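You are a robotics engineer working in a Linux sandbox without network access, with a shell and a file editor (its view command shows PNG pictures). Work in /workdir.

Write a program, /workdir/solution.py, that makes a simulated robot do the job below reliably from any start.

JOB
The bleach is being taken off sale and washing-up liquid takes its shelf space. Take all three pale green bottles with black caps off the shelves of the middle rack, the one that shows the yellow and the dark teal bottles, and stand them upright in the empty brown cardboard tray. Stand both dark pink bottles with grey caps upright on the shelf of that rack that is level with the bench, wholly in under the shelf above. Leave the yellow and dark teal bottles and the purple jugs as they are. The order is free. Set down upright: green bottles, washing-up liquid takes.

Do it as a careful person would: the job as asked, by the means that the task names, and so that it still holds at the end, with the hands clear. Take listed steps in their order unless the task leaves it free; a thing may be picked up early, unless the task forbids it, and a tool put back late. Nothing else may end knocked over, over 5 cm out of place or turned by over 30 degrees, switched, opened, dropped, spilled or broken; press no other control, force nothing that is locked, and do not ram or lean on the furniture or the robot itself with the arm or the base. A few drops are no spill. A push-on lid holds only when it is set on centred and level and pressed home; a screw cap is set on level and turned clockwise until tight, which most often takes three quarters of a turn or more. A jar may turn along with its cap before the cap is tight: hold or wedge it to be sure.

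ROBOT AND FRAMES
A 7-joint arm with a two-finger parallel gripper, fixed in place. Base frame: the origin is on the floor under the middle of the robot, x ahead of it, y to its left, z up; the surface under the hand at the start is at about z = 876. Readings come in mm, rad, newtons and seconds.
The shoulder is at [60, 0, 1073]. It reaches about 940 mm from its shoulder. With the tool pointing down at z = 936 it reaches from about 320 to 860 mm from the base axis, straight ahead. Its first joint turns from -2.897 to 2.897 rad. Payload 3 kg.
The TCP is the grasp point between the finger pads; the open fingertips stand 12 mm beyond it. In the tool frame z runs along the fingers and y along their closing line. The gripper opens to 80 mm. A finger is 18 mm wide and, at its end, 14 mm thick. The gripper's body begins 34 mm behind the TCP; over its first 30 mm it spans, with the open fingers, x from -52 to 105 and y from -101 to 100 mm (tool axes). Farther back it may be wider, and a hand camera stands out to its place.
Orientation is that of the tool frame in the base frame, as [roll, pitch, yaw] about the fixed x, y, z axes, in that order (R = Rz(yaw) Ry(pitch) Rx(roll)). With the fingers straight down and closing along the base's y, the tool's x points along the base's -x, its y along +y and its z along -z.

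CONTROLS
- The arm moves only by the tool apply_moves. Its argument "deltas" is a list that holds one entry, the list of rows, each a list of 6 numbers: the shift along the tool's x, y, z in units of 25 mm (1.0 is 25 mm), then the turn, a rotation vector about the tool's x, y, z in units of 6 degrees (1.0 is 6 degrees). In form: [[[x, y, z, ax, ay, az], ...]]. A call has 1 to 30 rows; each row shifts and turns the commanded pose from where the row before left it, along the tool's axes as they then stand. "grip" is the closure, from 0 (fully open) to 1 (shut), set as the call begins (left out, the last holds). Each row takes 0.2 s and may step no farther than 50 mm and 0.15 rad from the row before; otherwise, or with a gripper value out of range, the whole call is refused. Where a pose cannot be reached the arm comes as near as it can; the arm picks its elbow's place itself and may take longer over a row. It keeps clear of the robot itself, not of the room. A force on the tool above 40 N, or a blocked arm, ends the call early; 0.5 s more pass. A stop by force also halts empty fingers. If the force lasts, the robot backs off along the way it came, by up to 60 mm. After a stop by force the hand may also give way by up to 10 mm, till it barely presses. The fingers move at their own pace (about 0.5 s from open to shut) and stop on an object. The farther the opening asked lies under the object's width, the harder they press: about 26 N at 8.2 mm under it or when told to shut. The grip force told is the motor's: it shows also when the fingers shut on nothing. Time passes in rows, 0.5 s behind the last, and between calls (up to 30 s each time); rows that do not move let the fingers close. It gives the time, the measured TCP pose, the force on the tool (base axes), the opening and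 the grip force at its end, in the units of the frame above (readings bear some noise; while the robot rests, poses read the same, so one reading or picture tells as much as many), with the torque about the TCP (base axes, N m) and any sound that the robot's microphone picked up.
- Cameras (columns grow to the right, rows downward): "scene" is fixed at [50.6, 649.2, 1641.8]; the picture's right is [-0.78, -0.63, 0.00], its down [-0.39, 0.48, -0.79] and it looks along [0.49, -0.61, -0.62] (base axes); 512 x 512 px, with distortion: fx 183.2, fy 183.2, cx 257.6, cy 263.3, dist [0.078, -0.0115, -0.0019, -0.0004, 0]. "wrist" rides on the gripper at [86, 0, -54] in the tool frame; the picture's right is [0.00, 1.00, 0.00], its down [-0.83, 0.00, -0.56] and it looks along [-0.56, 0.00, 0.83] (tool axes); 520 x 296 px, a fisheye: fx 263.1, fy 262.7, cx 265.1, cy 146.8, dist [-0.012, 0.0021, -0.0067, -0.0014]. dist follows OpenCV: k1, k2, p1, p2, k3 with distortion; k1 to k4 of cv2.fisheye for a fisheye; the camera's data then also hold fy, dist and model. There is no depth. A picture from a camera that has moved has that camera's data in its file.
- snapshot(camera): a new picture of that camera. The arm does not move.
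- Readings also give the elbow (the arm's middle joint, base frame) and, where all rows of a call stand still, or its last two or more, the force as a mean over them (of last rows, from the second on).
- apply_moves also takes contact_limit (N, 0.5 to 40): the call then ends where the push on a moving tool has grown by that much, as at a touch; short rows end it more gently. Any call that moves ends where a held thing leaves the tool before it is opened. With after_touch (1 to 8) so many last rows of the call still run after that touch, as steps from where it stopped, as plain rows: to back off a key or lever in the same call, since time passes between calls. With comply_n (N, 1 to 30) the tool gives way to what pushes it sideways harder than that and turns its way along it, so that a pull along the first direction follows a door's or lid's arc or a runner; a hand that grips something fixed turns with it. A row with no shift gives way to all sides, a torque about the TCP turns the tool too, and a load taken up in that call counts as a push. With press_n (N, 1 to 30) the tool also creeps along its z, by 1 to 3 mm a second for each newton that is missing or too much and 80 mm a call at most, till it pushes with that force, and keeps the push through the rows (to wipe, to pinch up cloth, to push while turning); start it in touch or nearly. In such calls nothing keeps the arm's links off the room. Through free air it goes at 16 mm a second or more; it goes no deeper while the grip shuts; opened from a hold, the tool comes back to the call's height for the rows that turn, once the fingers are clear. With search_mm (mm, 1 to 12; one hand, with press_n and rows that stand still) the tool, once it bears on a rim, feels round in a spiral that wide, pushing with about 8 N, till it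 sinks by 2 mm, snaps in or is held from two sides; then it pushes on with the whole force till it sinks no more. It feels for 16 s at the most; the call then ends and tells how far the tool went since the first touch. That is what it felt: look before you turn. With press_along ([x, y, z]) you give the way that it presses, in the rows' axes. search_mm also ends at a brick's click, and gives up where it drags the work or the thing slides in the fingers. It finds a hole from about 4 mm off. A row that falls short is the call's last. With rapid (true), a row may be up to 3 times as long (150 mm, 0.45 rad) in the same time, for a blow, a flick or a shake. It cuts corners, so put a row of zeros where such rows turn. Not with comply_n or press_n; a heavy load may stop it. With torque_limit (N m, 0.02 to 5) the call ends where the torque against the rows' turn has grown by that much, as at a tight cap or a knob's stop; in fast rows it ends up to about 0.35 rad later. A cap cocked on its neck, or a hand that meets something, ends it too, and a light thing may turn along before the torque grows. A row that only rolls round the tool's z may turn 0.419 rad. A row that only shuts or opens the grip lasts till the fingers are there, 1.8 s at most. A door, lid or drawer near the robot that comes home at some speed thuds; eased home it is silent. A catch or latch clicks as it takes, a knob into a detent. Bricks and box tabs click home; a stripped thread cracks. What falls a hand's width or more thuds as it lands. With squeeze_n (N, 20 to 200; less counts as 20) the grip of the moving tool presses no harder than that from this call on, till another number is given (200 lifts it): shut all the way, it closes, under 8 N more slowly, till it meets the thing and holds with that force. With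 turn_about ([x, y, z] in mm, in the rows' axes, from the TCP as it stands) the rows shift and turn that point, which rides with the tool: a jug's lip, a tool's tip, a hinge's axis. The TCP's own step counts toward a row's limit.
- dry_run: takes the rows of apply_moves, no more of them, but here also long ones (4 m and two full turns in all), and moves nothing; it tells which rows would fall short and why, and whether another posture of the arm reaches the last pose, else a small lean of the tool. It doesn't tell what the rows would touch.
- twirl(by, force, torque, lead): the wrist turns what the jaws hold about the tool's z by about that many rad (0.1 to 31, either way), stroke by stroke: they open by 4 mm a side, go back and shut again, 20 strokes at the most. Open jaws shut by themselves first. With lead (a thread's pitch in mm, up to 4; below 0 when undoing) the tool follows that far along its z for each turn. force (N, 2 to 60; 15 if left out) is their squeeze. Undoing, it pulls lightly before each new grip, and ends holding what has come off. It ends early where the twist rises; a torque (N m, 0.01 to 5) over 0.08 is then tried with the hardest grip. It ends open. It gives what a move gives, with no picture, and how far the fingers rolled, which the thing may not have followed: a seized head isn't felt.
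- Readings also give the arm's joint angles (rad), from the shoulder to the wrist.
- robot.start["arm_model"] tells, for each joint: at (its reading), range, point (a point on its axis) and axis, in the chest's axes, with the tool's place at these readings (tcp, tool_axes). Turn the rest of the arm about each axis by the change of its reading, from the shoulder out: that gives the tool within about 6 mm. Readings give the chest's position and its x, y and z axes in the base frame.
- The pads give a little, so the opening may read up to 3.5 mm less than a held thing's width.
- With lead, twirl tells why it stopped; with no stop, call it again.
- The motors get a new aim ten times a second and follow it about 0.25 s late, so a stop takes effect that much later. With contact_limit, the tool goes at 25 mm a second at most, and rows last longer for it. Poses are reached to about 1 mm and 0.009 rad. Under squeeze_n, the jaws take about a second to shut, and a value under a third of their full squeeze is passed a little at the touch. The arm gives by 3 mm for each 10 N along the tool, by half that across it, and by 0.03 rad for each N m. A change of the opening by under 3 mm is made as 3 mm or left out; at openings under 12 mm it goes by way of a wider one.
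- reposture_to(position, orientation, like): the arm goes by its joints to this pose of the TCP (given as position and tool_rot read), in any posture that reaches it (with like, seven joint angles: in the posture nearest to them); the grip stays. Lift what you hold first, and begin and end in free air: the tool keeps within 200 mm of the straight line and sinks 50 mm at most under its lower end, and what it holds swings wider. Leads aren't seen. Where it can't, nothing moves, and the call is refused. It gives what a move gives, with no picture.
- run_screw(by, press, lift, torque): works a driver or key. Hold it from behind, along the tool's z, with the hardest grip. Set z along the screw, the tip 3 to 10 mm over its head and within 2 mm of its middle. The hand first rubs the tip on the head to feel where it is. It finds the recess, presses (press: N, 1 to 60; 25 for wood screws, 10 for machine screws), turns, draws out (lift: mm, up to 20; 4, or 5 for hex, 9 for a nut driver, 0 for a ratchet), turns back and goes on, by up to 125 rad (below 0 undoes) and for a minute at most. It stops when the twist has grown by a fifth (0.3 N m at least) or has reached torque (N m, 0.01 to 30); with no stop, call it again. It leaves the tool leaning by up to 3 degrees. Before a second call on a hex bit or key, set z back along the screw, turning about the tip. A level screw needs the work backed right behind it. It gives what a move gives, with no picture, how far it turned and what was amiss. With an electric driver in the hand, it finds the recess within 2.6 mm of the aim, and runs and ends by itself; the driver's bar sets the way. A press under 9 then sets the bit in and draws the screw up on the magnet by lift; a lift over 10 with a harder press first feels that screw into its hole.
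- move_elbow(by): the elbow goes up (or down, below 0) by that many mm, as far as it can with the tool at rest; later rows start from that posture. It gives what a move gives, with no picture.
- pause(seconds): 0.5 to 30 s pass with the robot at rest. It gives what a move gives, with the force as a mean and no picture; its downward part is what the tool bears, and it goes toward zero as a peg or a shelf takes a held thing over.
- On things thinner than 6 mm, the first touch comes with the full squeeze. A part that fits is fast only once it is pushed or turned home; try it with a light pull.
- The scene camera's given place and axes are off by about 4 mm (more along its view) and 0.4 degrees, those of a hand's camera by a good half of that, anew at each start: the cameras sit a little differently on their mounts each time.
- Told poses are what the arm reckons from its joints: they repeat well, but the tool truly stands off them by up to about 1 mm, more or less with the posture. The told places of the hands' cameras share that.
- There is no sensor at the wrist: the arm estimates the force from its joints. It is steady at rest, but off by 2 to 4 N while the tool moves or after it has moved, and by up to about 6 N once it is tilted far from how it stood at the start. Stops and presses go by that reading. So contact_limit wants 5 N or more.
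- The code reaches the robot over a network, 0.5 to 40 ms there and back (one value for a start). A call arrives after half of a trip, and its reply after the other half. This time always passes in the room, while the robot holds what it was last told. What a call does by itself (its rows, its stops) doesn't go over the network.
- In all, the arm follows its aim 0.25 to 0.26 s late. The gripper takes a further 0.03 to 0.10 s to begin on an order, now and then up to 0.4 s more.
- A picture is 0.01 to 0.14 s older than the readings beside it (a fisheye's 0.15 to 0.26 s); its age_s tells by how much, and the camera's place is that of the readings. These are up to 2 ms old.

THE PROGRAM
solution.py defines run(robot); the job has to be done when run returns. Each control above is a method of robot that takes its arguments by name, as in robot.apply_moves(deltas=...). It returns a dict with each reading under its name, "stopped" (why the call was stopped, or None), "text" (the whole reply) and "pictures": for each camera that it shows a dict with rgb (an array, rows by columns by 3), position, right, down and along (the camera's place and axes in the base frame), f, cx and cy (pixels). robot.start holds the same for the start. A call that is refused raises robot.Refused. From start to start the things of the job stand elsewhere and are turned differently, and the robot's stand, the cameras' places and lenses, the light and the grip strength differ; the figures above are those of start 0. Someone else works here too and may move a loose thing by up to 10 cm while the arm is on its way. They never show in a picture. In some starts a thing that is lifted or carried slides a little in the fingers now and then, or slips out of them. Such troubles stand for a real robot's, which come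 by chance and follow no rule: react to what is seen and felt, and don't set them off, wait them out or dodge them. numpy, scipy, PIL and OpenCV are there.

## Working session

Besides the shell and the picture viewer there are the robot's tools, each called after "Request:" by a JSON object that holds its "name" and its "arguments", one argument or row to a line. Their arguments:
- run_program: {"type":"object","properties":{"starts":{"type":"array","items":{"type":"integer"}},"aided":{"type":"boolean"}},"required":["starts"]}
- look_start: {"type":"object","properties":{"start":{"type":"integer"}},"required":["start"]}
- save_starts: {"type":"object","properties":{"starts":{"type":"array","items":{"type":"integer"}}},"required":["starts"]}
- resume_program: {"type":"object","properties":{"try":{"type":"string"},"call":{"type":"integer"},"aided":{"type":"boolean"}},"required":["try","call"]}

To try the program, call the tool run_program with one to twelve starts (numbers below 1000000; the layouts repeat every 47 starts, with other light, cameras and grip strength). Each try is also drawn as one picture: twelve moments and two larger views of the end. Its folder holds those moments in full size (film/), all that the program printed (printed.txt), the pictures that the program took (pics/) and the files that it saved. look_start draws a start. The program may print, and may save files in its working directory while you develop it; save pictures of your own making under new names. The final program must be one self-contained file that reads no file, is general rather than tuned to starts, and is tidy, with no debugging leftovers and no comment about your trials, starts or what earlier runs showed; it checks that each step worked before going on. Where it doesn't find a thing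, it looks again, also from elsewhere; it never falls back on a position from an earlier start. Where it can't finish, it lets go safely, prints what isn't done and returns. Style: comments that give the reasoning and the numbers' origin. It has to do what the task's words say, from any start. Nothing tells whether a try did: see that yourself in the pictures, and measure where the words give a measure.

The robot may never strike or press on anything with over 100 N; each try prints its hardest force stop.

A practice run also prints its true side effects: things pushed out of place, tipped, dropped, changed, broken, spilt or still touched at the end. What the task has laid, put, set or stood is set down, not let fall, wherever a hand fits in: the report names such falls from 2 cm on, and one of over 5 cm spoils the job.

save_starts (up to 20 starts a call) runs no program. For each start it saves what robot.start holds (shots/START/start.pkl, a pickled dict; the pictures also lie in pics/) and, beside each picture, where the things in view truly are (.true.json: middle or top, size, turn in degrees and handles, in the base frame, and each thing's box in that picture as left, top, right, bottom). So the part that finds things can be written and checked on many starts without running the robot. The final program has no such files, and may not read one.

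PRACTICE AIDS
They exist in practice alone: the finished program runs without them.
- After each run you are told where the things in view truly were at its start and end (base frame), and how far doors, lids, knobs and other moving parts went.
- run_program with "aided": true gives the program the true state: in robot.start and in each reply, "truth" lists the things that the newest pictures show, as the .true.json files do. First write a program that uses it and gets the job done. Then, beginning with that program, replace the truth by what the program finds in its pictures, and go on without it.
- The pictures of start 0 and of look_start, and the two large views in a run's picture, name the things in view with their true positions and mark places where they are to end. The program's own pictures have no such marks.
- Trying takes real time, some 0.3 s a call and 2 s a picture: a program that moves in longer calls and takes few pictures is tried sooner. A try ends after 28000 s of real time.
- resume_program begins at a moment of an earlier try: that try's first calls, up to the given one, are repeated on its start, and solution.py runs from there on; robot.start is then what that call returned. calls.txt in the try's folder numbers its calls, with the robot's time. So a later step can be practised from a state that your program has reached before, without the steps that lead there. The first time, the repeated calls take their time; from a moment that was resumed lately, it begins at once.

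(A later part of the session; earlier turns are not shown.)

View /workdir/pics/m.png

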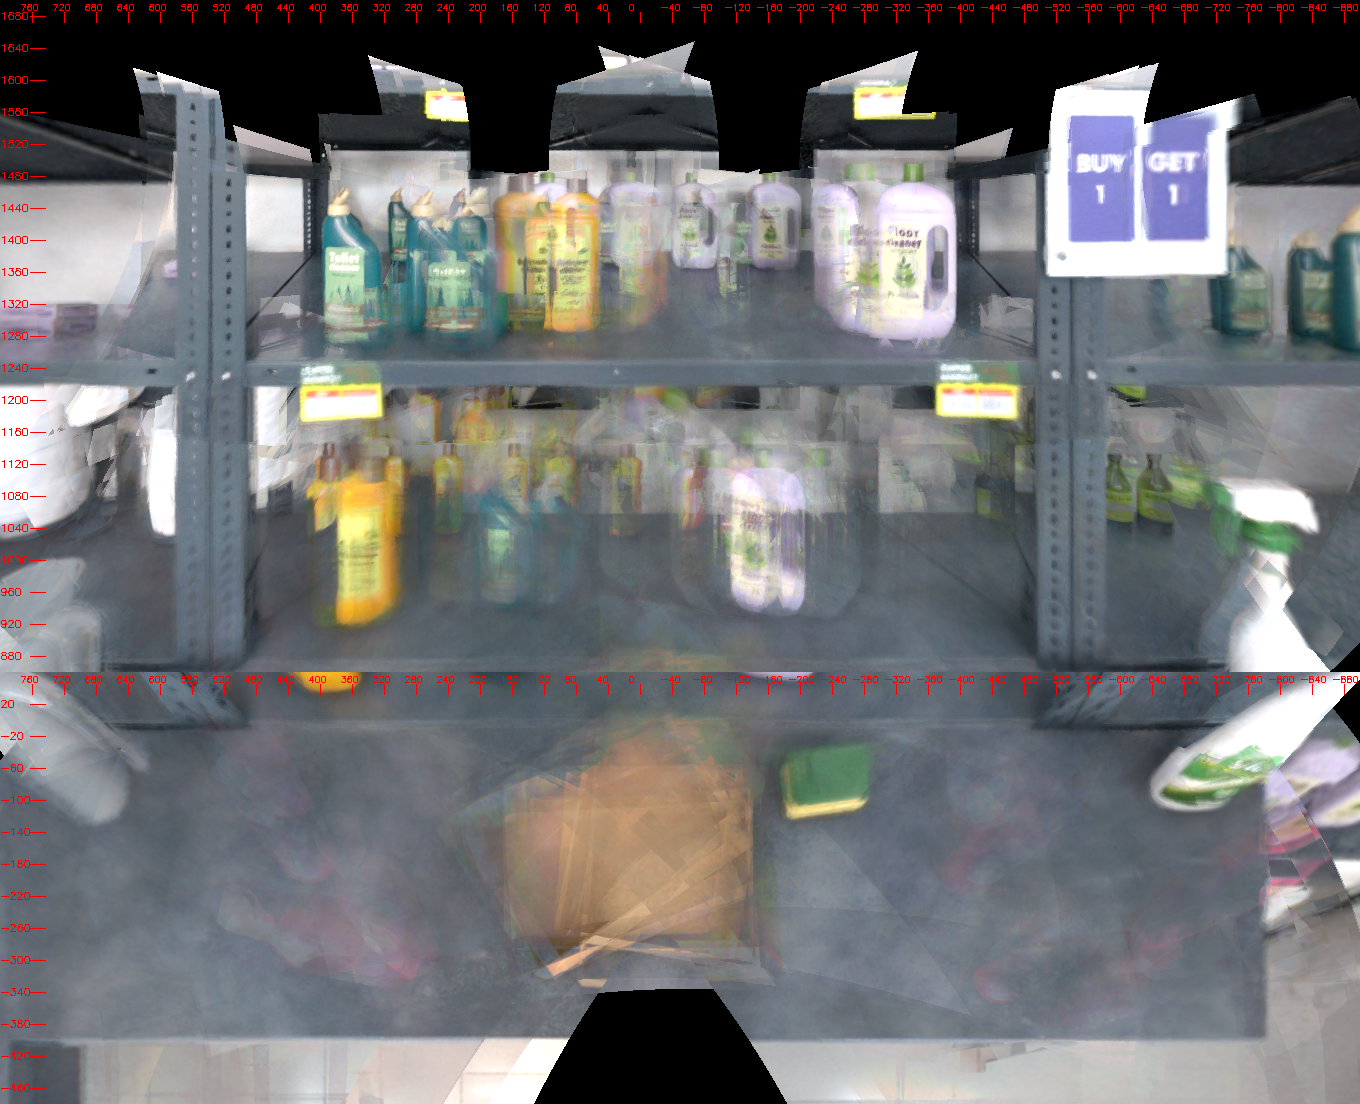

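```bash
cd /workdir; ls; ls runs; wc -l src/*.py dev/*.py; cat src/a_arm.py src/b_world.py
```

```text
__pycache__
dev
mont.py
pics
runs
shots
sol.py
solution.py
src
start0
tab.py
003_start6
004_start6
005_start6
006_start6
007_start6
008_start6
009_start6
010_start3
010_start7
010_start9
011_start0
011_start1
011_start10
011_start13
011_start14
011_start4
011_start5
011_start6
  113 src/a_arm.py
  229 src/b_world.py
  229 src/c_plan.py
  101 src/e_hand.py
  284 src/f_job.py
   59 dev/aided_eyes.py
    7 dev/build.py
   28 dev/cam.py
   17 dev/data.py
   34 dev/ex.py
   57 dev/fake.py
   32 dev/kin.py
   12 dev/kin0.py
   14 dev/t_g2.py
   13 dev/t_grasp.py
   17 dev/t_p2.py
   20 dev/t_path.py
   16 dev/t_roll.py
   17 dev/truthworld.py
 1299 total
import cv2
import numpy as np
from scipy import ndimage
from scipy.linalg import solve_banded
from scipy.spatial.transform import Rotation as Rot

UP = np.array([0.0, 0.0, 1.0])


def unit(angle):
    return np.array([np.cos(angle), np.sin(angle)])


def norm(v):
    return np.sqrt((v * v).sum(-1))


# ------------------------------------------------------------------ the arm
# Link lengths and twists (modified Denavit-Hartenberg; mm, quarter turns), the joints' senses, zeros and
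# ranges, all as robot.start["arm_model"] tells them.
SHOULDER = np.array([60.0, 0.0, 1073.0])
LINKS = [(0, 0, 0), (0, 0, -1), (0, 316, 1), (82.5, 0, 1), (-82.5, 384, -1), (0, 0, 1), (88, 0, 1)]
TOOL_LENGTH = 207.0
SENSE = np.array([1, 1, 1, -1, 1, -1, 1.0])
ZERO = np.array([0, 0, 0, 0, 0, np.pi, np.pi])
Q_MIN = np.array([-2.862, -1.727, -2.862, 0.105, -2.862, -0.575, -3.647])
Q_MAX = np.array([2.862, 1.727, 2.862, 3.036, 2.862, 3.124, 2.076])
Q_SPARE = 0.08  # plans keep this far from the joints' ends, as the arm's own posture differs a little
LEVER = 200.0  # mm that one rad of the tool's turn counts for


def frames(q):
    """Axes (n, 8, 3, 3) and origins (n, 8, 3) of the seven links and the tool for postures q (n, 7)."""
    t = np.atleast_2d(q) * SENSE + ZERO
    c, s = np.cos(t)[..., None], np.sin(t)[..., None]
    R, P = np.empty((len(t), 8, 3, 3)), np.empty((len(t), 8, 3))
    (x, y, z), p = np.eye(3), SHOULDER
    for i, (a, d, twist) in enumerate(LINKS):
        if twist:
            y, z = twist * z, -twist * y
        p = p + a * x + d * z
        x, y = c[:, i] * x + s[:, i] * y, c[:, i] * y - s[:, i] * x
        R[:, i, :, 0], R[:, i, :, 1], R[:, i, :, 2], P[:, i] = x, y, z, p
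    R[:, 7], P[:, 7] = R[:, 6], p + TOOL_LENGTH * z
    return R, P


def tool_pose(q):
    R, P = frames(q)
    return (P[0, 7], R[0, 7]) if np.ndim(q) == 1 else (P[:, 7], R[:, 7])


def jacobian(R, P):
    """(n, 6, 7): the TCP's shift and the tool's turn (times LEVER) for each joint."""
    axes = R[:, :7, :, 2] * SENSE[:, None]
    return np.concatenate([np.cross(axes, P[:, 7:] - P[:, :7]), LEVER * axes], 2).transpose(0, 2, 1)


def least_step(J, error, damping=3.0):
    """The smallest joint step that removes the error."""
    Jt = J.transpose(0, 2, 1)
    return (Jt @ np.linalg.solve(J @ Jt + damping ** 2 * np.eye(J.shape[1]), error[..., None]))[..., 0]


def self_motion(J):
    """The joint direction that swings the elbow and leaves the tool at rest."""
    return np.linalg.svd(J)[2][:, -1]


def solve_ik(p, R, q, rounds=30, spare=Q_SPARE):
    """Postures for the tool pose (p, R), from q by smallest steps, as the arm does itself; and the miss."""
    q = np.atleast_2d(q)
    for _ in range(rounds):
        F, P = frames(q)
        turn = Rot.from_matrix(R @ F[:, 7].transpose(0, 2, 1)).as_rotvec()
        error = np.concatenate([p - P[:, 7], LEVER * turn], 1)
        if np.abs(error).max() < 0.05:
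            break
        step = least_step(jacobian(F, P), error)
        step *= 0.5 / np.maximum(0.5, np.abs(step).max(1, keepdims=True))
        q = np.clip(q + step, Q_MIN + spare, Q_MAX - spare)
    return q, norm(error)


def tool_axes(yaw, pitch, camera_up=False):
    """Fingers pointing along yaw and down by pitch, closing along a level line."""
    yaw, pitch, side = np.broadcast_arrays(yaw, pitch, np.where(camera_up, -1.0, 1.0))
    z = np.stack([np.cos(yaw) * np.cos(pitch), np.sin(yaw) * np.cos(pitch), -np.sin(pitch)], -1)
    y = np.stack([-np.sin(yaw) * side, np.cos(yaw) * side, 0 * side], -1)
    return np.stack([np.cross(y, z), y, z], -1)


# Balls (x, y, z, radius) that cover each link in its own axes. Those of the upper arm and forearm are 6 mm
# oversize, because the elbow's place is only foreseen, not commanded.
ARM_BALLS = {
    0: [(0, -75, 0, 62), (0, -25, 0, 62), (0, -35, -65, 62), (0, 0, -130, 66), (0, 0, -190, 72)],
    1: [(0, 0, 75, 62), (0, 0, 25, 62), (0, -65, 35, 62), (0, -125, 5, 64), (0, -175, 0, 64)],
    2: [(0, 0, -95, 66), (30, 25, -55, 64), (82, 58, 0, 62), (82, 20, 0, 62)],
    3: [(0, 0, 20, 62), (0, 0, 58, 62), (-45, 40, 30, 64), (-82, 95, 0, 66)],
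    4: [(0, 0, -230, 64), (0, 30, -190, 58), (0, 65, -155, 44), (0, 82, -115, 40), (0, 90, -75, 41),
        (0, 90, -40, 45), (0, 82, 0, 55), (0, 40, 0, 57)],
    5: [(0, 0, 6, 53), (45, 8, 4, 52), (88, 43, 0, 52), (88, 10, 0, 49), (88, -20, 0, 49)],
    6: [(0, 0, 55, 48), (0, 0, 80, 48), (0, -42, 84, 29), (0, -64, 86, 25)],
}
# The hand in the tool's axes: its body (y within 101, from 34 mm behind the TCP), the block on its -x side
# (out to 52), and the camera with its stalk (out to 105 and more).
HAND_BALLS = ([(0, y, -56, 24) for y in (-78, -52, -26, 0, 26, 52, 78)]
              + [(0, y, -84, 30) for y in (-73, -44, -15, 15, 44, 73)]
              + [(x, y, -46, 13) for x in (-8, 8) for y in (-89, 89)]
              + [(-40, y, z, 17) for y in (-14, 14) for z in (-52, -72)]
              + [(0, 85, -112, 16), (42, 0, -92, 15), (64, 0, -80, 15), (88, 0, -58, 25)])
CAMERA_AT = np.array([86.0, 0.0, -54.0])
FINGER_BALLS = [(8, 3, 11), (11, -13, 12), (14, -28, 14)]  # out from the pad's face, z, radius
# ------------------------------------------------------------------ shapes and distances
# A solid is an upright box with rounded edges: x, y, yaw, half length, half width, edge radius, foot, top.
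def solid(xy, yaw, half_x, half_y, radius, foot, top):
    return [xy[0], xy[1], yaw, half_x, half_y, radius, foot, top]


# The robot's own plate and the mast with its head, measured in the pictures.
ROBOT_SOLIDS = [solid((-20, 40), 0, 185, 170, 0, 680, 745), solid((-160, 168), 0, 32, 32, 32, 700, 1600),
                solid((-140, 168), 0, 45, 98, 20, 1515, 1620)]


def solid_gap(s, c, ball):
    """Distance of balls (centres c; radius, added radius, half height: so also upright drums) from solids s."""
    dx, dy = c[..., 0] - s[..., 0], c[..., 1] - s[..., 1]
    a = np.abs(dx * s[..., 2] + dy * s[..., 3]) - s[..., 4]
    b = np.abs(dy * s[..., 2] - dx * s[..., 3]) - s[..., 5]
    flat = (np.sqrt(np.maximum(a, 0) ** 2 + np.maximum(b, 0) ** 2) + np.minimum(np.maximum(a, b), 0)
            - s[..., 6] - ball[..., 1])
    high = np.abs(c[..., 2] - s[..., 7]) - s[..., 8] - ball[..., 2]
    return (np.sqrt(np.maximum(flat, 0) ** 2 + np.maximum(high, 0) ** 2) + np.minimum(np.maximum(flat, high), 0)
            - ball[..., 0])


class Space:
    """The arm, with its fingers at some opening and perhaps a load, among solids."""

    def __init__(self, solids, opening, load=None):
        """load: (up, drums), the room's up in the tool's axes and (centre in these axes, radius, half height)."""
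        balls = [(link, *b, 0, 0) for link, bs in ARM_BALLS.items() for b in bs]
        balls += [(7, *b, 0, 0) for b in HAND_BALLS]
        balls += [(7, 0, side * (opening / 2 + y), z, r, 0, 0) for y, z, r in FINGER_BALLS for side in (-1, 1)]
        self.up, drums = load or (None, [])
        balls += [(7, *centre, 0, r, h) for centre, r, h in drums]
        balls = np.array(balls, float)
        self.link, self.local, self.ball = balls[:, 0].astype(int), balls[:, 1:4], balls[:, 4:]
        self.starts = np.searchsorted(self.link, np.arange(9))
        self.reach = self.ball[:, :1] + self.ball[:, [1, 1, 2]]
        self.reach[(self.link == 0) & (self.local[:, 2] < -100)] = -1e4  # the arm's foot meets nothing new

        x, y, yaw, hx, hy, r, foot, top = np.array(list(solids) + ROBOT_SOLIDS, float).T
        c, s = np.cos(yaw), np.sin(yaw)
        self.solids = np.stack([x, y, c, s, hx - r, hy - r, r, (foot + top) / 2, (top - foot) / 2], 1)
        self.middle = self.solids[:, [0, 1, 7]]
        self.extent = np.stack([abs(c) * hx + abs(s) * hy, abs(s) * hx + abs(c) * hy, (top - foot) / 2], 1)

        # The hand and its load against the shoulder, the upper arm and the thick part of the forearm.
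        late = np.flatnonzero((self.link >= 5) & ((self.ball[:, 0] > 23) | (self.ball[:, 1] > 0)))
        forearm = np.flatnonzero(self.link == 4)[:5]
        pairs = [(i, j) for i in late for j in np.flatnonzero(self.link <= 1)]
        pairs += [(i, j) for i in late if self.link[i] == 7 for j in forearm]
        self.pair_a, self.pair_b = np.array(pairs).T
        size = self.ball[:, 0] + np.hypot(self.ball[:, 1], self.ball[:, 2])
        self.pair_size = size[self.pair_a] + size[self.pair_b]

    def centres(self, R, P):
        out = np.empty((len(R), len(self.link), 3))
        for k in range(8):
            part = slice(self.starts[k], self.starts[k + 1])
            out[:, part] = self.local[part] @ R[:, k].transpose(0, 2, 1) + P[:, k, None]
        return out

    def near(self, C, within):
        """Posture, ball and solid numbers and the gap, for all pairs whose bounding boxes come within this."""
        low, high = (C - self.reach).min((0, 1)) - within, (C + self.reach).max((0, 1)) + within
        some = np.flatnonzero(((self.middle + self.extent > low) & (self.middle - self.extent < high)).all(1))
        close = True
        for k in range(3):
            limit = (self.reach[:, k, None] + self.extent[some, k] + within).astype(np.float32)
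            close = close & (np.abs(C[..., k, None].astype(np.float32)
                                    - self.middle[some, k].astype(np.float32)) < limit)
        n, b, s = np.nonzero(close)
        return n, b, some[s], solid_gap(self.solids[some[s]], C[n, b], self.ball[b])

    def gap(self, q, within=40.0):
        """The least clearance at each posture, up to the given bound."""
        q = np.atleast_2d(q)
        if len(q) == 0:
            return np.zeros(0)
        if len(q) > 200:
            return np.concatenate([self.gap(q[i:i + 200], within) for i in range(0, len(q), 200)])
        C = self.centres(*frames(q))
        out = np.minimum(within, (norm(C[:, self.pair_a] - C[:, self.pair_b]) - self.pair_size).min(1))
        n, _, _, d = self.near(C, within)
        np.minimum.at(out, n, d)
        return out

    def contacts(self, R, P, within):
        """Posture number, gap and the gap's slope by the joints, for all pairs that come within this."""
        C = self.centres(R, P)
        n, b, s, d = self.near(C, within)
        n, b, s, d = (v[d < within] for v in (n, b, s, d))
        away = (solid_gap(self.solids[s][:, None], C[n, b][:, None] + 0.1 * np.eye(3), self.ball[b][:, None])
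                - d[:, None]) / 0.1
        between = C[:, self.pair_a] - C[:, self.pair_b]
        own = norm(between) - self.pair_size
        m, k = np.nonzero(own < within)
        first = np.concatenate([0 * n, self.link[self.pair_b[k]] + 1])
        n, b, d = np.concatenate([n, m]), np.concatenate([b, self.pair_a[k]]), np.concatenate([d, own[m, k]])
        away = np.concatenate([away, between[m, k] / norm(between[m, k])[:, None]])
        axes = R[n, :7, :, 2] * SENSE[:, None]
        slope = (np.cross(axes, C[n, b][:, None] - P[n, :7]) * away[:, None]).sum(2)
        joints = np.arange(7)
        return n, d, slope * ((joints >= first[:, None]) & (joints <= self.link[b][:, None]))

    def level(self, q, rounds=3):
        """The nearest postures in which the load hangs upright, and whether that was reached."""
        if self.up is None:
            return q, np.ones(len(q), bool)
        for _ in range(rounds):
            R, P = frames(q)
            lean = np.cross(R[:, 7] @ self.up, UP)[:, :2]
            q = np.clip(q + least_step(jacobian(R, P)[:, 3:5], LEVER * lean), Q_MIN + Q_SPARE, Q_MAX - Q_SPARE)
        return q, (frames(q)[0][:, 7] @ self.up)[:, 2] > np.cos(0.02)


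# ------------------------------------------------------------------ the rack and the goods
BENCH = 876.0  # the bench top and the shelf that is level with it
UPPER = 1250.0  # the next shelf up
# The rack's build, measured in its own axes (u into it from its front, v to the left from its middle).
POST_INSIDE, BAY, RACK_DEPTH, LIP = 490.0, 533.0, 382.0, 30.0
DECKS = (UPPER, 1613.0, 1985.0)
CARD_DROP = 75.0  # a price card hangs down this far from a deck's top
TRAY_HALF, TRAY_HEIGHT, TRAY_WALL = np.array([150.0, 100.0]), 60.0, 4.0

# Each kind of goods as a stack of (foot, top, half depth, half width, edge radius, shift to the left),
# measured in pictures rectified to the thing's own plane.
STACKS = {
    "green": [(0, 155, 35, 35, 35, 0), (155, 172, 30, 30, 30, 0), (172, 184, 23, 23, 23, 0), (184, 206, 16, 16, 16, 0)],
    "pink": [(0, 165, 33, 33, 33, 0), (165, 180, 29, 29, 29, 0), (180, 192, 22, 22, 22, 0), (192, 216, 16, 16, 16, 0)],
    "purple": [(0, 195, 29, 59, 20, 0), (195, 214, 28, 52, 22, 0), (214, 226, 23, 38, 20, 3),
               (226, 253, 17, 17, 17, 5)],
    "yellow": [(0, 198, 23, 38, 15, 0), (198, 209, 21, 29, 17, 0), (209, 243, 19, 19, 19, 0)],
    "teal": [(0, 135, 25, 47, 18, 0), (135, 155, 24, 38, 18, 9), (155, 175, 22, 27, 20, 19),
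             (175, 214, 18, 19, 18, 21)],
}
GRIP_HEIGHT = {"green": 198.0, "pink": 207.0}  # on the cap, with the fingertips just clear of the shoulder


class Thing:
    def __init__(self, kind, xy, z, yaw=0.0):
        self.kind, self.xy, self.z, self.yaw = kind, np.array(xy, float), z, yaw
        self.moves = 0

    def solids(self):
        left = unit(self.yaw + np.pi / 2)
        return [solid(self.xy + shift * left, self.yaw, hx, hy, r, self.z + foot, self.z + top)
                for foot, top, hx, hy, r, shift in STACKS[self.kind]]

    def grip_point(self):
        return np.array([*self.xy, self.z + GRIP_HEIGHT[self.kind]])

    def as_load(self, R):
        """This bottle as it hangs from a tool with axes R that holds it by the cap."""
        up = R.T @ UP
        return up, [(up * ((foot + top) / 2 - GRIP_HEIGHT[self.kind]), r, (top - foot) / 2)
                    for foot, top, r, *_ in STACKS[self.kind]]


class Plan2D:
    """Axes in the plan view: of the rack or of the tray."""

    def __init__(self, xy, yaw):
        self.xy, self.yaw = np.array(xy, float), yaw
        self.axes = np.array([unit(yaw), unit(yaw + np.pi / 2)])

    def to_base(self, uv):
        return self.xy + np.asarray(uv) @ self.axes

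    def to_own(self, xy):
        return (np.asarray(xy)[..., :2] - self.xy) @ self.axes.T

    def point(self, u, v, z):
        u, v, z = np.broadcast_arrays(u, v, z)
        return np.concatenate([self.to_base(np.stack([u, v], -1)), z[..., None]], -1)

    def box(self, u0, u1, v0, v1, foot, top):
        return solid(self.to_base([(u0 + u1) / 2, (v0 + v1) / 2]), self.yaw, abs(u1 - u0) / 2, abs(v1 - v0) / 2, 0,
                     foot, top)


def rack_solids(rack, cards):
    """Bench, decks, posts, wall, the racks at either side (shut off whole), the sign and the price cards."""
    out = [rack.box(-420, RACK_DEPTH, -1000, 1600, BENCH - 60, BENCH),
           rack.box(RACK_DEPTH, RACK_DEPTH + 100, -BAY, BAY, 0, 2100),
           rack.box(-3, RACK_DEPTH, -BAY, BAY, DECKS[1] - LIP, 2100),
           rack.box(0, RACK_DEPTH, -BAY, BAY, UPPER - LIP, UPPER),
           rack.box(-25, 0, -POST_INSIDE + 5, -900, 1335, 1900)]
    for side in (-1, 1):
        out += [rack.box(-3, 12, side * POST_INSIDE, side * BAY, BENCH, 2100),
                rack.box(RACK_DEPTH - 12, RACK_DEPTH, side * POST_INSIDE, side * BAY, BENCH, 2100),
                rack.box(-12, RACK_DEPTH, side * BAY, side * 1600, BENCH, 2100)]
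    return out + [rack.box(-5, 2, v0, v1, deck - CARD_DROP, deck) for v0, v1, deck in cards]


def tray_solids(tray):
    (a, b), w, top = TRAY_HALF, TRAY_WALL, BENCH + TRAY_HEIGHT
    return [tray.box(-a, a, -b, b, BENCH, BENCH + w), tray.box(-a, a, -b, w - b, BENCH, top),
            tray.box(-a, a, b - w, b, BENCH, top), tray.box(-a, w - a, -b, b, BENCH, top),
            tray.box(a - w, a, -b, b, BENCH, top)]


class Scene:
    """What is known of the room."""

    def __init__(self, camera):
        self.rack = self.tray = None
        self.things, self.cards, self.clutter = [], [], []
        self.fixtures = [solid(camera, 0, 50, 50, 50, camera[2] - 50, camera[2] + 50)]  # the scene camera

    def solids(self, *without):
        if self.rack is None:
            # Until the rack is found the arm keeps near its base and high up, where it started.
            return self.fixtures + [solid((inner + 300) * unit(a), a, 300, 600, 0, 0, top)
                                    for a in np.radians([-90, -45, 0, 45, 90]) for inner, top in ((545, 2500), (270, 1100))]
        return (self.fixtures + rack_solids(self.rack, self.cards) + self.clutter
                + (tray_solids(self.tray) if self.tray else [])
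                + [s for thing in self.things if thing not in without for s in thing.solids()])

    def of_kind(self, *kinds):
        return [thing for thing in self.things if thing.kind in kinds]

    def in_place(self, thing):
        if thing.kind == "green":
            return bool(self.tray) and thing.z < UPPER and (np.abs(self.tray.to_own(thing.xy)) < TRAY_HALF - 30).all()
        u, v = self.rack.to_own(thing.xy)
        return thing.z < UPPER and u > 50 and abs(v) < POST_INSIDE - 33

    def pending(self):
        return [thing for thing in self.of_kind("green", "pink") if not self.in_place(thing)]
```

```bash
cd /workdir; cat src/c_plan.py src/e_hand.py
```

```text
# ------------------------------------------------------------------ planning
RNG = np.random.default_rng(0)
Q_WEIGHT = np.array([1.0, 1.0, 0.8, 0.8, 0.45, 0.45, 0.3])  # by how far each joint swings the arm
PLAIN = np.array([0, 0, 0.03, 0, 0.01, 0, 0])  # a slight liking for an untwisted upper arm and forearm
SOFT = 11.0  # mm; the cost of nearness falls by a factor e over this


def nearness(space, q, R, P, margin=-np.inf):
    """Cost of each posture for being near things (steeply so within margin) or joint ends: value, slope and
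    curvature (Gauss-Newton)."""
    n, d, slope = space.contacts(R, P, 4 * SOFT)
    steep = np.exp(-np.maximum(d, -5) / SOFT)
    r = steep * (1 + np.maximum(-5 - d, 0) / SOFT) - np.exp(-4) + 0.5 * np.maximum(margin - d, 0)
    dr = -(steep / SOFT + 0.5 * (d < margin))[:, None] * slope
    over = 5 * (np.maximum(q - Q_MAX + 0.25, 0) - np.maximum(Q_MIN + 0.25 - q, 0))
    cost, g, H = (over ** 2).sum(1), 5 * over, 25.0 * (over != 0)[:, None] * np.eye(7)
    np.add.at(cost, n, r * r)
    np.add.at(g, n, r[:, None] * dr)
    np.add.at(H, n, dr[:, :, None] * dr[:, None])
    return cost, g, H


def aim_error(R, P, points, axes, any_yaw):
    """The tool's miss (mm) from these points and axes, and its slope by the joints."""
    turn = np.cross(UP, (R[:, 7] @ axes[:, 2, :, None])[..., 0])
    slope = jacobian(R, P)
    if any_yaw:
        slope[:, 5] = 0
    else:
        y, wanted = R[:, 7, :, 1], axes[:, :, 1]
        turn[:, 2] = np.arctan2(np.cross(wanted, y)[:, 2], (wanted * y)[:, :2].sum(1))
    return np.concatenate([P[:, 7] - points, LEVER * turn], 1), slope


def postures_at(space, points, axes, any_yaw=True, tries=60, keep=6):
    """For each aim (a point and tool axes, which may turn about the vertical) the roomiest few postures that
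    reach it. Returns them with their clearance and the number of their aim."""
    points, axes = np.broadcast_arrays(np.reshape(points, (-1, 3, 1)), np.reshape(axes, (-1, 3, 3)))
    points = points[..., 0]
    aim = np.repeat(np.arange(len(points)), tries)
    q = RNG.uniform(Q_MIN, Q_MAX, (len(aim), 7))
    q[:, 0] = np.arctan2(points[aim, 1], points[aim, 0] - SHOULDER[0]) + RNG.uniform(-1.3, 1.3, len(aim))
    q[:, 1], q[:, 3] = RNG.uniform(-1.0, 1.5, len(aim)), RNG.uniform(0.6, 2.6, len(aim))

    def stepped(step, limit):
        step = step * limit / np.maximum(limit, np.abs(step).max(1, keepdims=True))
        return np.clip(q + step, Q_MIN + Q_SPARE, Q_MAX - Q_SPARE)

    for _ in range(25):
        error, slope = aim_error(*frames(q), points[aim], axes[aim], any_yaw)
        q = stepped(least_step(slope, -error, 10.0), 0.5)
    good = (norm(error) < 60) & ((frames(q)[0][:, 7, 2] * axes[aim, 2]).sum(1) > 0)
    q, aim = q[good], aim[good]
    # From there each posture slides, with the TCP in place, to where it has the most room. Those that have become
    # alike or stay stuck in something are dropped on the way.
    for turn in range(29):
        if len(q) == 0:
            return q, np.zeros(0), aim
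        R, P = frames(q)
        error, slope = aim_error(R, P, points[aim], axes[aim], any_yaw)
        cost, g, H = nearness(space, q, R, P)
        cost, g = cost + (PLAIN * q * q).sum(1), g + PLAIN * q
        St = slope.transpose(0, 2, 1)
        step = -np.linalg.solve(H + St @ slope + 1.5 * np.eye(7), g[..., None] + St @ error[..., None])[..., 0]
        if turn < 28:
            q = stepped(step, 0.3 if turn < 16 else 0.1 if turn < 24 else 0.01)
        if turn in (3, 9, 28):
            most = {3: tries // 3, 9: max(keep, tries // 6), 28: keep}[turn]
            chosen = [[] for _ in points]
            for i in np.argsort(cost + 0.2 * (error ** 2).sum(1)):
                own = chosen[aim[i]]
                if len(own) < most and (turn < 28 or norm(error[i]) < 1.0) and (
                        not own or norm((q[own] - q[i]) * Q_WEIGHT).min() > 0.3):
                    own.append(i)
            chosen = np.array(sum(chosen, []), int)
            q, aim = q[chosen], aim[chosen]
    return q, space.gap(q), aim


STEP = 0.022  # weighted rad between a path's postures: 15 mm or so at the hand


def respace(path, step=STEP):
    along = np.concatenate([[0], np.cumsum(norm(np.diff(path, axis=0) * Q_WEIGHT) + 1e-9)])
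    at = np.linspace(0, along[-1], max(4, int(along[-1] / step) + 2))
    return np.stack([np.interp(at, along, column) for column in path.T], 1)


def slide(space, q, targets, twists, margin, steps=12):
    """Branches from the postures q. Each heads for its target or, where it has a twist, shifts and turns the tool
    by it, and slides along whatever is in its way. Returns their postures and how many of each are free."""
    trail, count, alive = [], np.zeros(len(q), int), np.ones(len(q), bool)
    by_tool = norm(twists) > 0
    stiff = np.diag(Q_WEIGHT ** 2)
    for turn in range(steps + 1):
        R, P = frames(q)
        J = jacobian(R, P)
        n, d, slope = space.contacts(R, P, margin + 25)
        if turn:
            alive[n[d < margin]] = False
            alive &= norm((q - last) * Q_WEIGHT) > 0.1 * STEP
            count += alive
            trail.append(q)
        if turn == steps or not alive.any():
            break
        want = np.where(by_tool[:, None], least_step(J, twists, 20.0), targets - q)
        want *= np.minimum(1, 1.4 * STEP / (norm(want * Q_WEIGHT) + 1e-9))[:, None]
        H, g = np.tile(stiff, (len(q), 1, 1)), want @ stiff
        if space.up is not None:
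            lean, tip = np.cross(R[:, 7] @ space.up, UP)[:, :2], J[:, 3:5] / LEVER
            H, g = H + 300 * tip.transpose(0, 2, 1) @ tip, g + 300 * (lean[:, None] @ tip)[:, 0]
        step, held, stuck = want, np.zeros(len(n), bool), np.zeros(q.shape, bool)
        for _ in range(3):
            new = ~held & (d + (slope * step[n]).sum(1) < margin + 2)
            np.add.at(H, n[new], 1e-3 * slope[new, :, None] * slope[new, None])
            np.add.at(g, n[new], 1e-3 * slope[new] * np.minimum(margin + 2.5 - d[new, None], 3))
            held |= new
            stuck |= np.where(step < 0, q + step < Q_MIN + Q_SPARE, q + step > Q_MAX - Q_SPARE)
            step = np.linalg.solve(H + 1e3 * stuck[:, None] * np.eye(7), g[..., None])[..., 0]
        step *= np.minimum(1, 1.5 * STEP / (norm(step * Q_WEIGHT) + 1e-9))[:, None]
        last, q = q, np.clip(q + step, Q_MIN + Q_SPARE / 2, Q_MAX - Q_SPARE / 2)
    return np.stack(trail, 1), count


def search(space, starts, goals, margin, rounds):
    """A rough free path from one of the starts to one of the goals: two random trees that grow towards each
    other, a batch of branches at a time."""
    nodes = [starts, goals]
    ways = [[q[None] for q in ends] for ends in nodes]  # the path from its root to each node
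    places = [tool_pose(ends)[0] for ends in nodes]

    def nearest(side, q):
        a, b = nodes[side] * Q_WEIGHT, q * Q_WEIGHT
        square = (a * a).sum(1) - 2 * b @ a.T + (b * b).sum(1)[:, None]
        return square.argmin(1), square.min(1)

    for turn in range(rounds):
        side = turn % 2
        own, other = nodes[side], nodes[1 - side]
        # Some branches head for the other tree, some for anywhere ...
        lures = np.unique(np.r_[RNG.integers(len(other), size=30), np.arange(len(other))[-20:]])
        lures = lures[np.argsort(nearest(side, other[lures])[1])]
        lures = np.r_[lures[:3], RNG.choice(lures, 4)]
        anywhere = np.vstack([RNG.uniform(Q_MIN, Q_MAX, (3, 7)), RNG.choice(other, 4) + RNG.normal(0, 0.6, (4, 7))])
        targets = np.vstack([other[lures], anywhere])
        # ... and some shift and turn the hand from the tree's lonely ends, which is what gets out of narrows.
        picks = RNG.integers(len(own), size=40)
        picks = picks[np.argsort((norm(places[side][picks, None] - places[side]) < 60).sum(1))[:10]]
        twists = np.vstack([np.zeros((len(targets), 6)), RNG.normal(0, 1, (10, 6)) * [70, 70, 25, 10, 10, 35]])
        roots = np.r_[nearest(side, targets)[0], picks]
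        trails, count = slide(space, own[roots], np.vstack([targets, own[picks]]), twists, margin)
        for k in np.flatnonzero(count):
            way = np.vstack([ways[side][roots[k]], trails[k, :count[k]]])
            if k < len(lures) and norm((way[-1] - targets[k]) * Q_WEIGHT) < 0.6 * STEP:
                path = np.vstack([way, ways[1 - side][lures[k]][::-1]])
                return path[::-1] if side else path
            ways[side].append(way)
        nodes[side] = np.array([way[-1] for way in ways[side]])
        places[side] = tool_pose(nodes[side])[0]
    return None


def polish(space, path, margin, rounds=36):
    """Shorten the path and move it away from things. Where it is narrow it is also freed of elbow swings, which
    rows cannot command."""
    for turn in range(rounds):
        if turn % 9 == 0:
            path = respace(path)
        n = len(path)
        R, P = frames(path)
        J = jacobian(R, P)
        _, g, H = nearness(space, path, R, P, margin)
        g, H = 10 * STEP * g, 10 * STEP * H
        if space.up is not None:
            lean, slope = -np.cross(R[:, 7] @ space.up, UP)[:, :2], J[:, 3:5] / LEVER
            g += 3000 * (lean[:, None] @ slope)[:, 0]
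            H += 3000 * slope.transpose(0, 2, 1) @ slope
        if turn % 3 == 0:
            narrow = ndimage.maximum_filter1d(np.clip((32 - space.gap(path)) / 14, 0, 1), 7)
        swing = self_motion(J[1:] + J[:-1])
        link = (np.diag(Q_WEIGHT ** 2 + 0.1)
                + (1.5 + 25 * narrow[1:, None, None]) * swing[:, :, None] * swing[:, None]) / STEP
        pull = (link @ np.diff(path, axis=0)[..., None])[..., 0]
        g[1:] += pull
        g[:-1] -= pull
        H[1:] += link
        H[:-1] += link
        H += 0.25 * np.eye(7)
        H[[0, -1]] += 1e9 * np.eye(7)
        band = np.zeros((27, 7 * n))
        for i in range(7):
            for j in range(7):
                band[13 + i - j, j::7] = H[:, i, j]
                band[6 + i - j, 7 + j::7] = band[20 + i - j, j:-7:7] = -link[:, i, j]
        step = -solve_banded((13, 13), band, g.ravel()).reshape(n, 7)
        limit = 0.08 if turn < rounds - 6 else 0.015
        step *= min(0.8, limit / (norm(step * Q_WEIGHT).max() + 1e-9))
        path = path + step
    return path


def least_gap(space, path):
    """The clearance along a path; below zero if it runs into a joint's end."""
    ends = path[[0, -1]]
    if (path < np.minimum(Q_MIN + 0.03, ends.min(0) - 0.01)).any() or (
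            path > np.maximum(Q_MAX - 0.03, ends.max(0) + 0.01)).any():
        return -99.0
    return space.gap(respace(path, STEP / 3)).min()


def find_path(space, starts, goals, rounds=150, wanted=8.0):
    """A smooth path with the wanted clearance if there is one, else with half of it; else None. Its ends may have
    less, but it gets no closer than they are."""
    starts, goals = np.atleast_2d(starts), np.atleast_2d(goals)
    if len(starts) == 0 or len(goals) == 0:
        return None
    if len(starts) == len(goals) == 1 and norm((starts - goals) * Q_WEIGHT) < STEP:
        return np.vstack([starts, goals])
    tight = min(space.gap(starts).max(), space.gap(goals).max()) - 1
    if tight < -3:
        return None
    for margin in (wanted, wanted / 2):
        margin = min(margin, tight)
        rough = search(space, starts[space.gap(starts) > margin], goals[space.gap(goals) > margin], margin, rounds)
        if rough is not None:
            path = polish(space, rough, margin)
            if least_gap(space, path) > margin - 1.5:
                return path
    return None
# ------------------------------------------------------------------ driving the arm
class Trouble(Exception):
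    """A step did not go as planned."""


class Lost(Trouble):
    """The load has left the fingers."""


class Arm:
    def __init__(self, robot):
        self.robot, self.holding = robot, None
        self.read(robot.start)

    def read(self, reply):
        self.q, self.p = np.array(reply["joint angles"]), np.array(reply["position"])
        self.R = Rot.from_euler("xyz", reply["tool_rot"]).as_matrix()
        self.width, self.force = reply["grip_width"], np.array(reply["wrist_force"])
        return reply

    def rows(self, points, axes, **options):
        """One call through these tool poses. Counting from the measured pose makes up for the arm's sag."""
        p, R = np.vstack([self.p, points]), np.concatenate([self.R[None], axes])
        back = R[:-1].transpose(0, 2, 1)
        shift = (back @ np.diff(p, axis=0)[..., None])[..., 0] / 25
        turn = Rot.from_matrix(back @ R[1:]).as_rotvec() / np.radians(6)
        return self.read(self.robot.apply_moves(deltas=[np.hstack([shift, turn]).tolist()], **options))

    def shift(self, by, step, **options):
        n = int(np.clip(np.ceil(norm(by) / step), 1, 30))
        return self.rows(self.p + np.arange(1, n + 1)[:, None] / n * by, np.repeat(self.R[None], n, 0), **options)

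    def grip(self, opening):
        self.read(self.robot.apply_moves(deltas=[[[0.0] * 6] * 2], grip=float(1 - opening / 80)))

    def check(self, reply):
        if self.holding and self.width < 20:
            raise Lost(f"the {self.holding} bottle slipped out of the fingers")
        if reply["stopped"]:
            raise Trouble(f"the arm was stopped ({reply['stopped']})")

    def swing_elbow(self, q):
        """To posture q, which has the tool where it is, in small steps so that the tool stays in place."""
        start = self.q
        p, R = tool_pose(q)
        for f in np.linspace(0, 1, int(np.abs(q - start).max() / 0.3) + 2)[1:]:
            like = solve_ik(p, R, start + f * (q - start), spare=0.02)[0][0]
            try:
                self.check(self.read(self.robot.reposture_to(
                    position=p.tolist(), orientation=Rot.from_matrix(R).as_euler("xyz").tolist(), like=like.tolist())))
            except self.robot.Refused as why:
                raise Trouble(f"the elbow could not be swung ({why})")

    def foresee(self, space, path, least):
        """How many postures of the path rows alone will follow with this clearance, the elbow going its own way."""
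        q, own = self.q, []
        for planned, p, R in zip(path, *tool_pose(path)):
            q, miss = solve_ik(p, R, q, 6, spare=0.0)
            spare = [np.minimum(each - Q_MIN, Q_MAX - each) for each in (q[0], planned)]
            if miss[0] > 1.0 or np.abs(q[0] - planned).max() > 0.6 or (spare[0] < np.minimum(spare[1] - 0.04, 0.1)).any():
                break
            own.append(q[0])
        return int(np.cumprod(space.gap(np.reshape(own, (-1, 7))) > least[:len(own)]).sum())

    def follow(self, space, path):
        """Drive along a path: by rows as far as they keep to it, then the elbow is put right where there is room."""
        path = respace(path, STEP / 2)
        room = space.gap(path)
        at, swung = 0, False
        while at < len(path) - 1:
            end = at + self.foresee(space, path[at + 1:], np.minimum(room[at + 1:] - 2.5, 18))
            if end == at and swung:  # a swing leaves the elbow a few mm off; the links' balls allow for that
                end = at + self.foresee(space, path[at + 1:at + 9], np.minimum(room[at + 1:] - 7, 5))
                if end == at:
                    raise Trouble("the arm cannot keep to its path")
            elif end < len(path) - 1:
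                roomy = at + np.flatnonzero(room[at:end + 1] >= min(room[at:end + 1].max(), 20))
                if not swung and (end == at or (roomy[0] == at and np.abs(self.q - path[at]).max() > 0.08)):
                    self.swing_elbow(path[at])
                    swung = True
                    continue
                end = roomy[-1] if roomy[-1] > at else end
            at, swung = at + self.glide(path[at:end + 1], room[at:end + 1]), False

    def glide(self, path, room):
        """One call along as much of the path as fits in it; returns how many postures that was. The arm lags
        0.25 s and cuts corners, so rows are short where it is narrow."""
        p, R = tool_pose(path)
        pace = np.clip(0.9 * ndimage.minimum_filter1d(room, 7), 7, 30 if self.holding else 38)[1:]
        turn = Rot.from_matrix(R[:-1].transpose(0, 2, 1) @ R[1:]).magnitude()
        rows = np.cumsum(np.max([norm(np.diff(p, axis=0)), 330 * turn, 220 * np.abs(np.diff(path, axis=0)).max(1)], 0)
                         / pace + 1e-6)
        count = max(1, int((rows < 27).sum()))
        n = int(np.ceil(rows[count - 1])) + 2
        ramp = np.minimum(1, np.minimum(np.arange(n) + 1, n - np.arange(n)) / 3)  # the bottle must not swing
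        at = np.interp(np.cumsum(ramp) / ramp.sum() * rows[count - 1], np.r_[0, rows], np.arange(len(path)))
        p, R = tool_pose(np.stack([np.interp(at, np.arange(len(path)), column) for column in path.T], 1))
        self.check(self.rows(p, R))
        if norm(self.p - p[-1]) > 6:
            raise Trouble("the arm fell short of its path")
        return count
```

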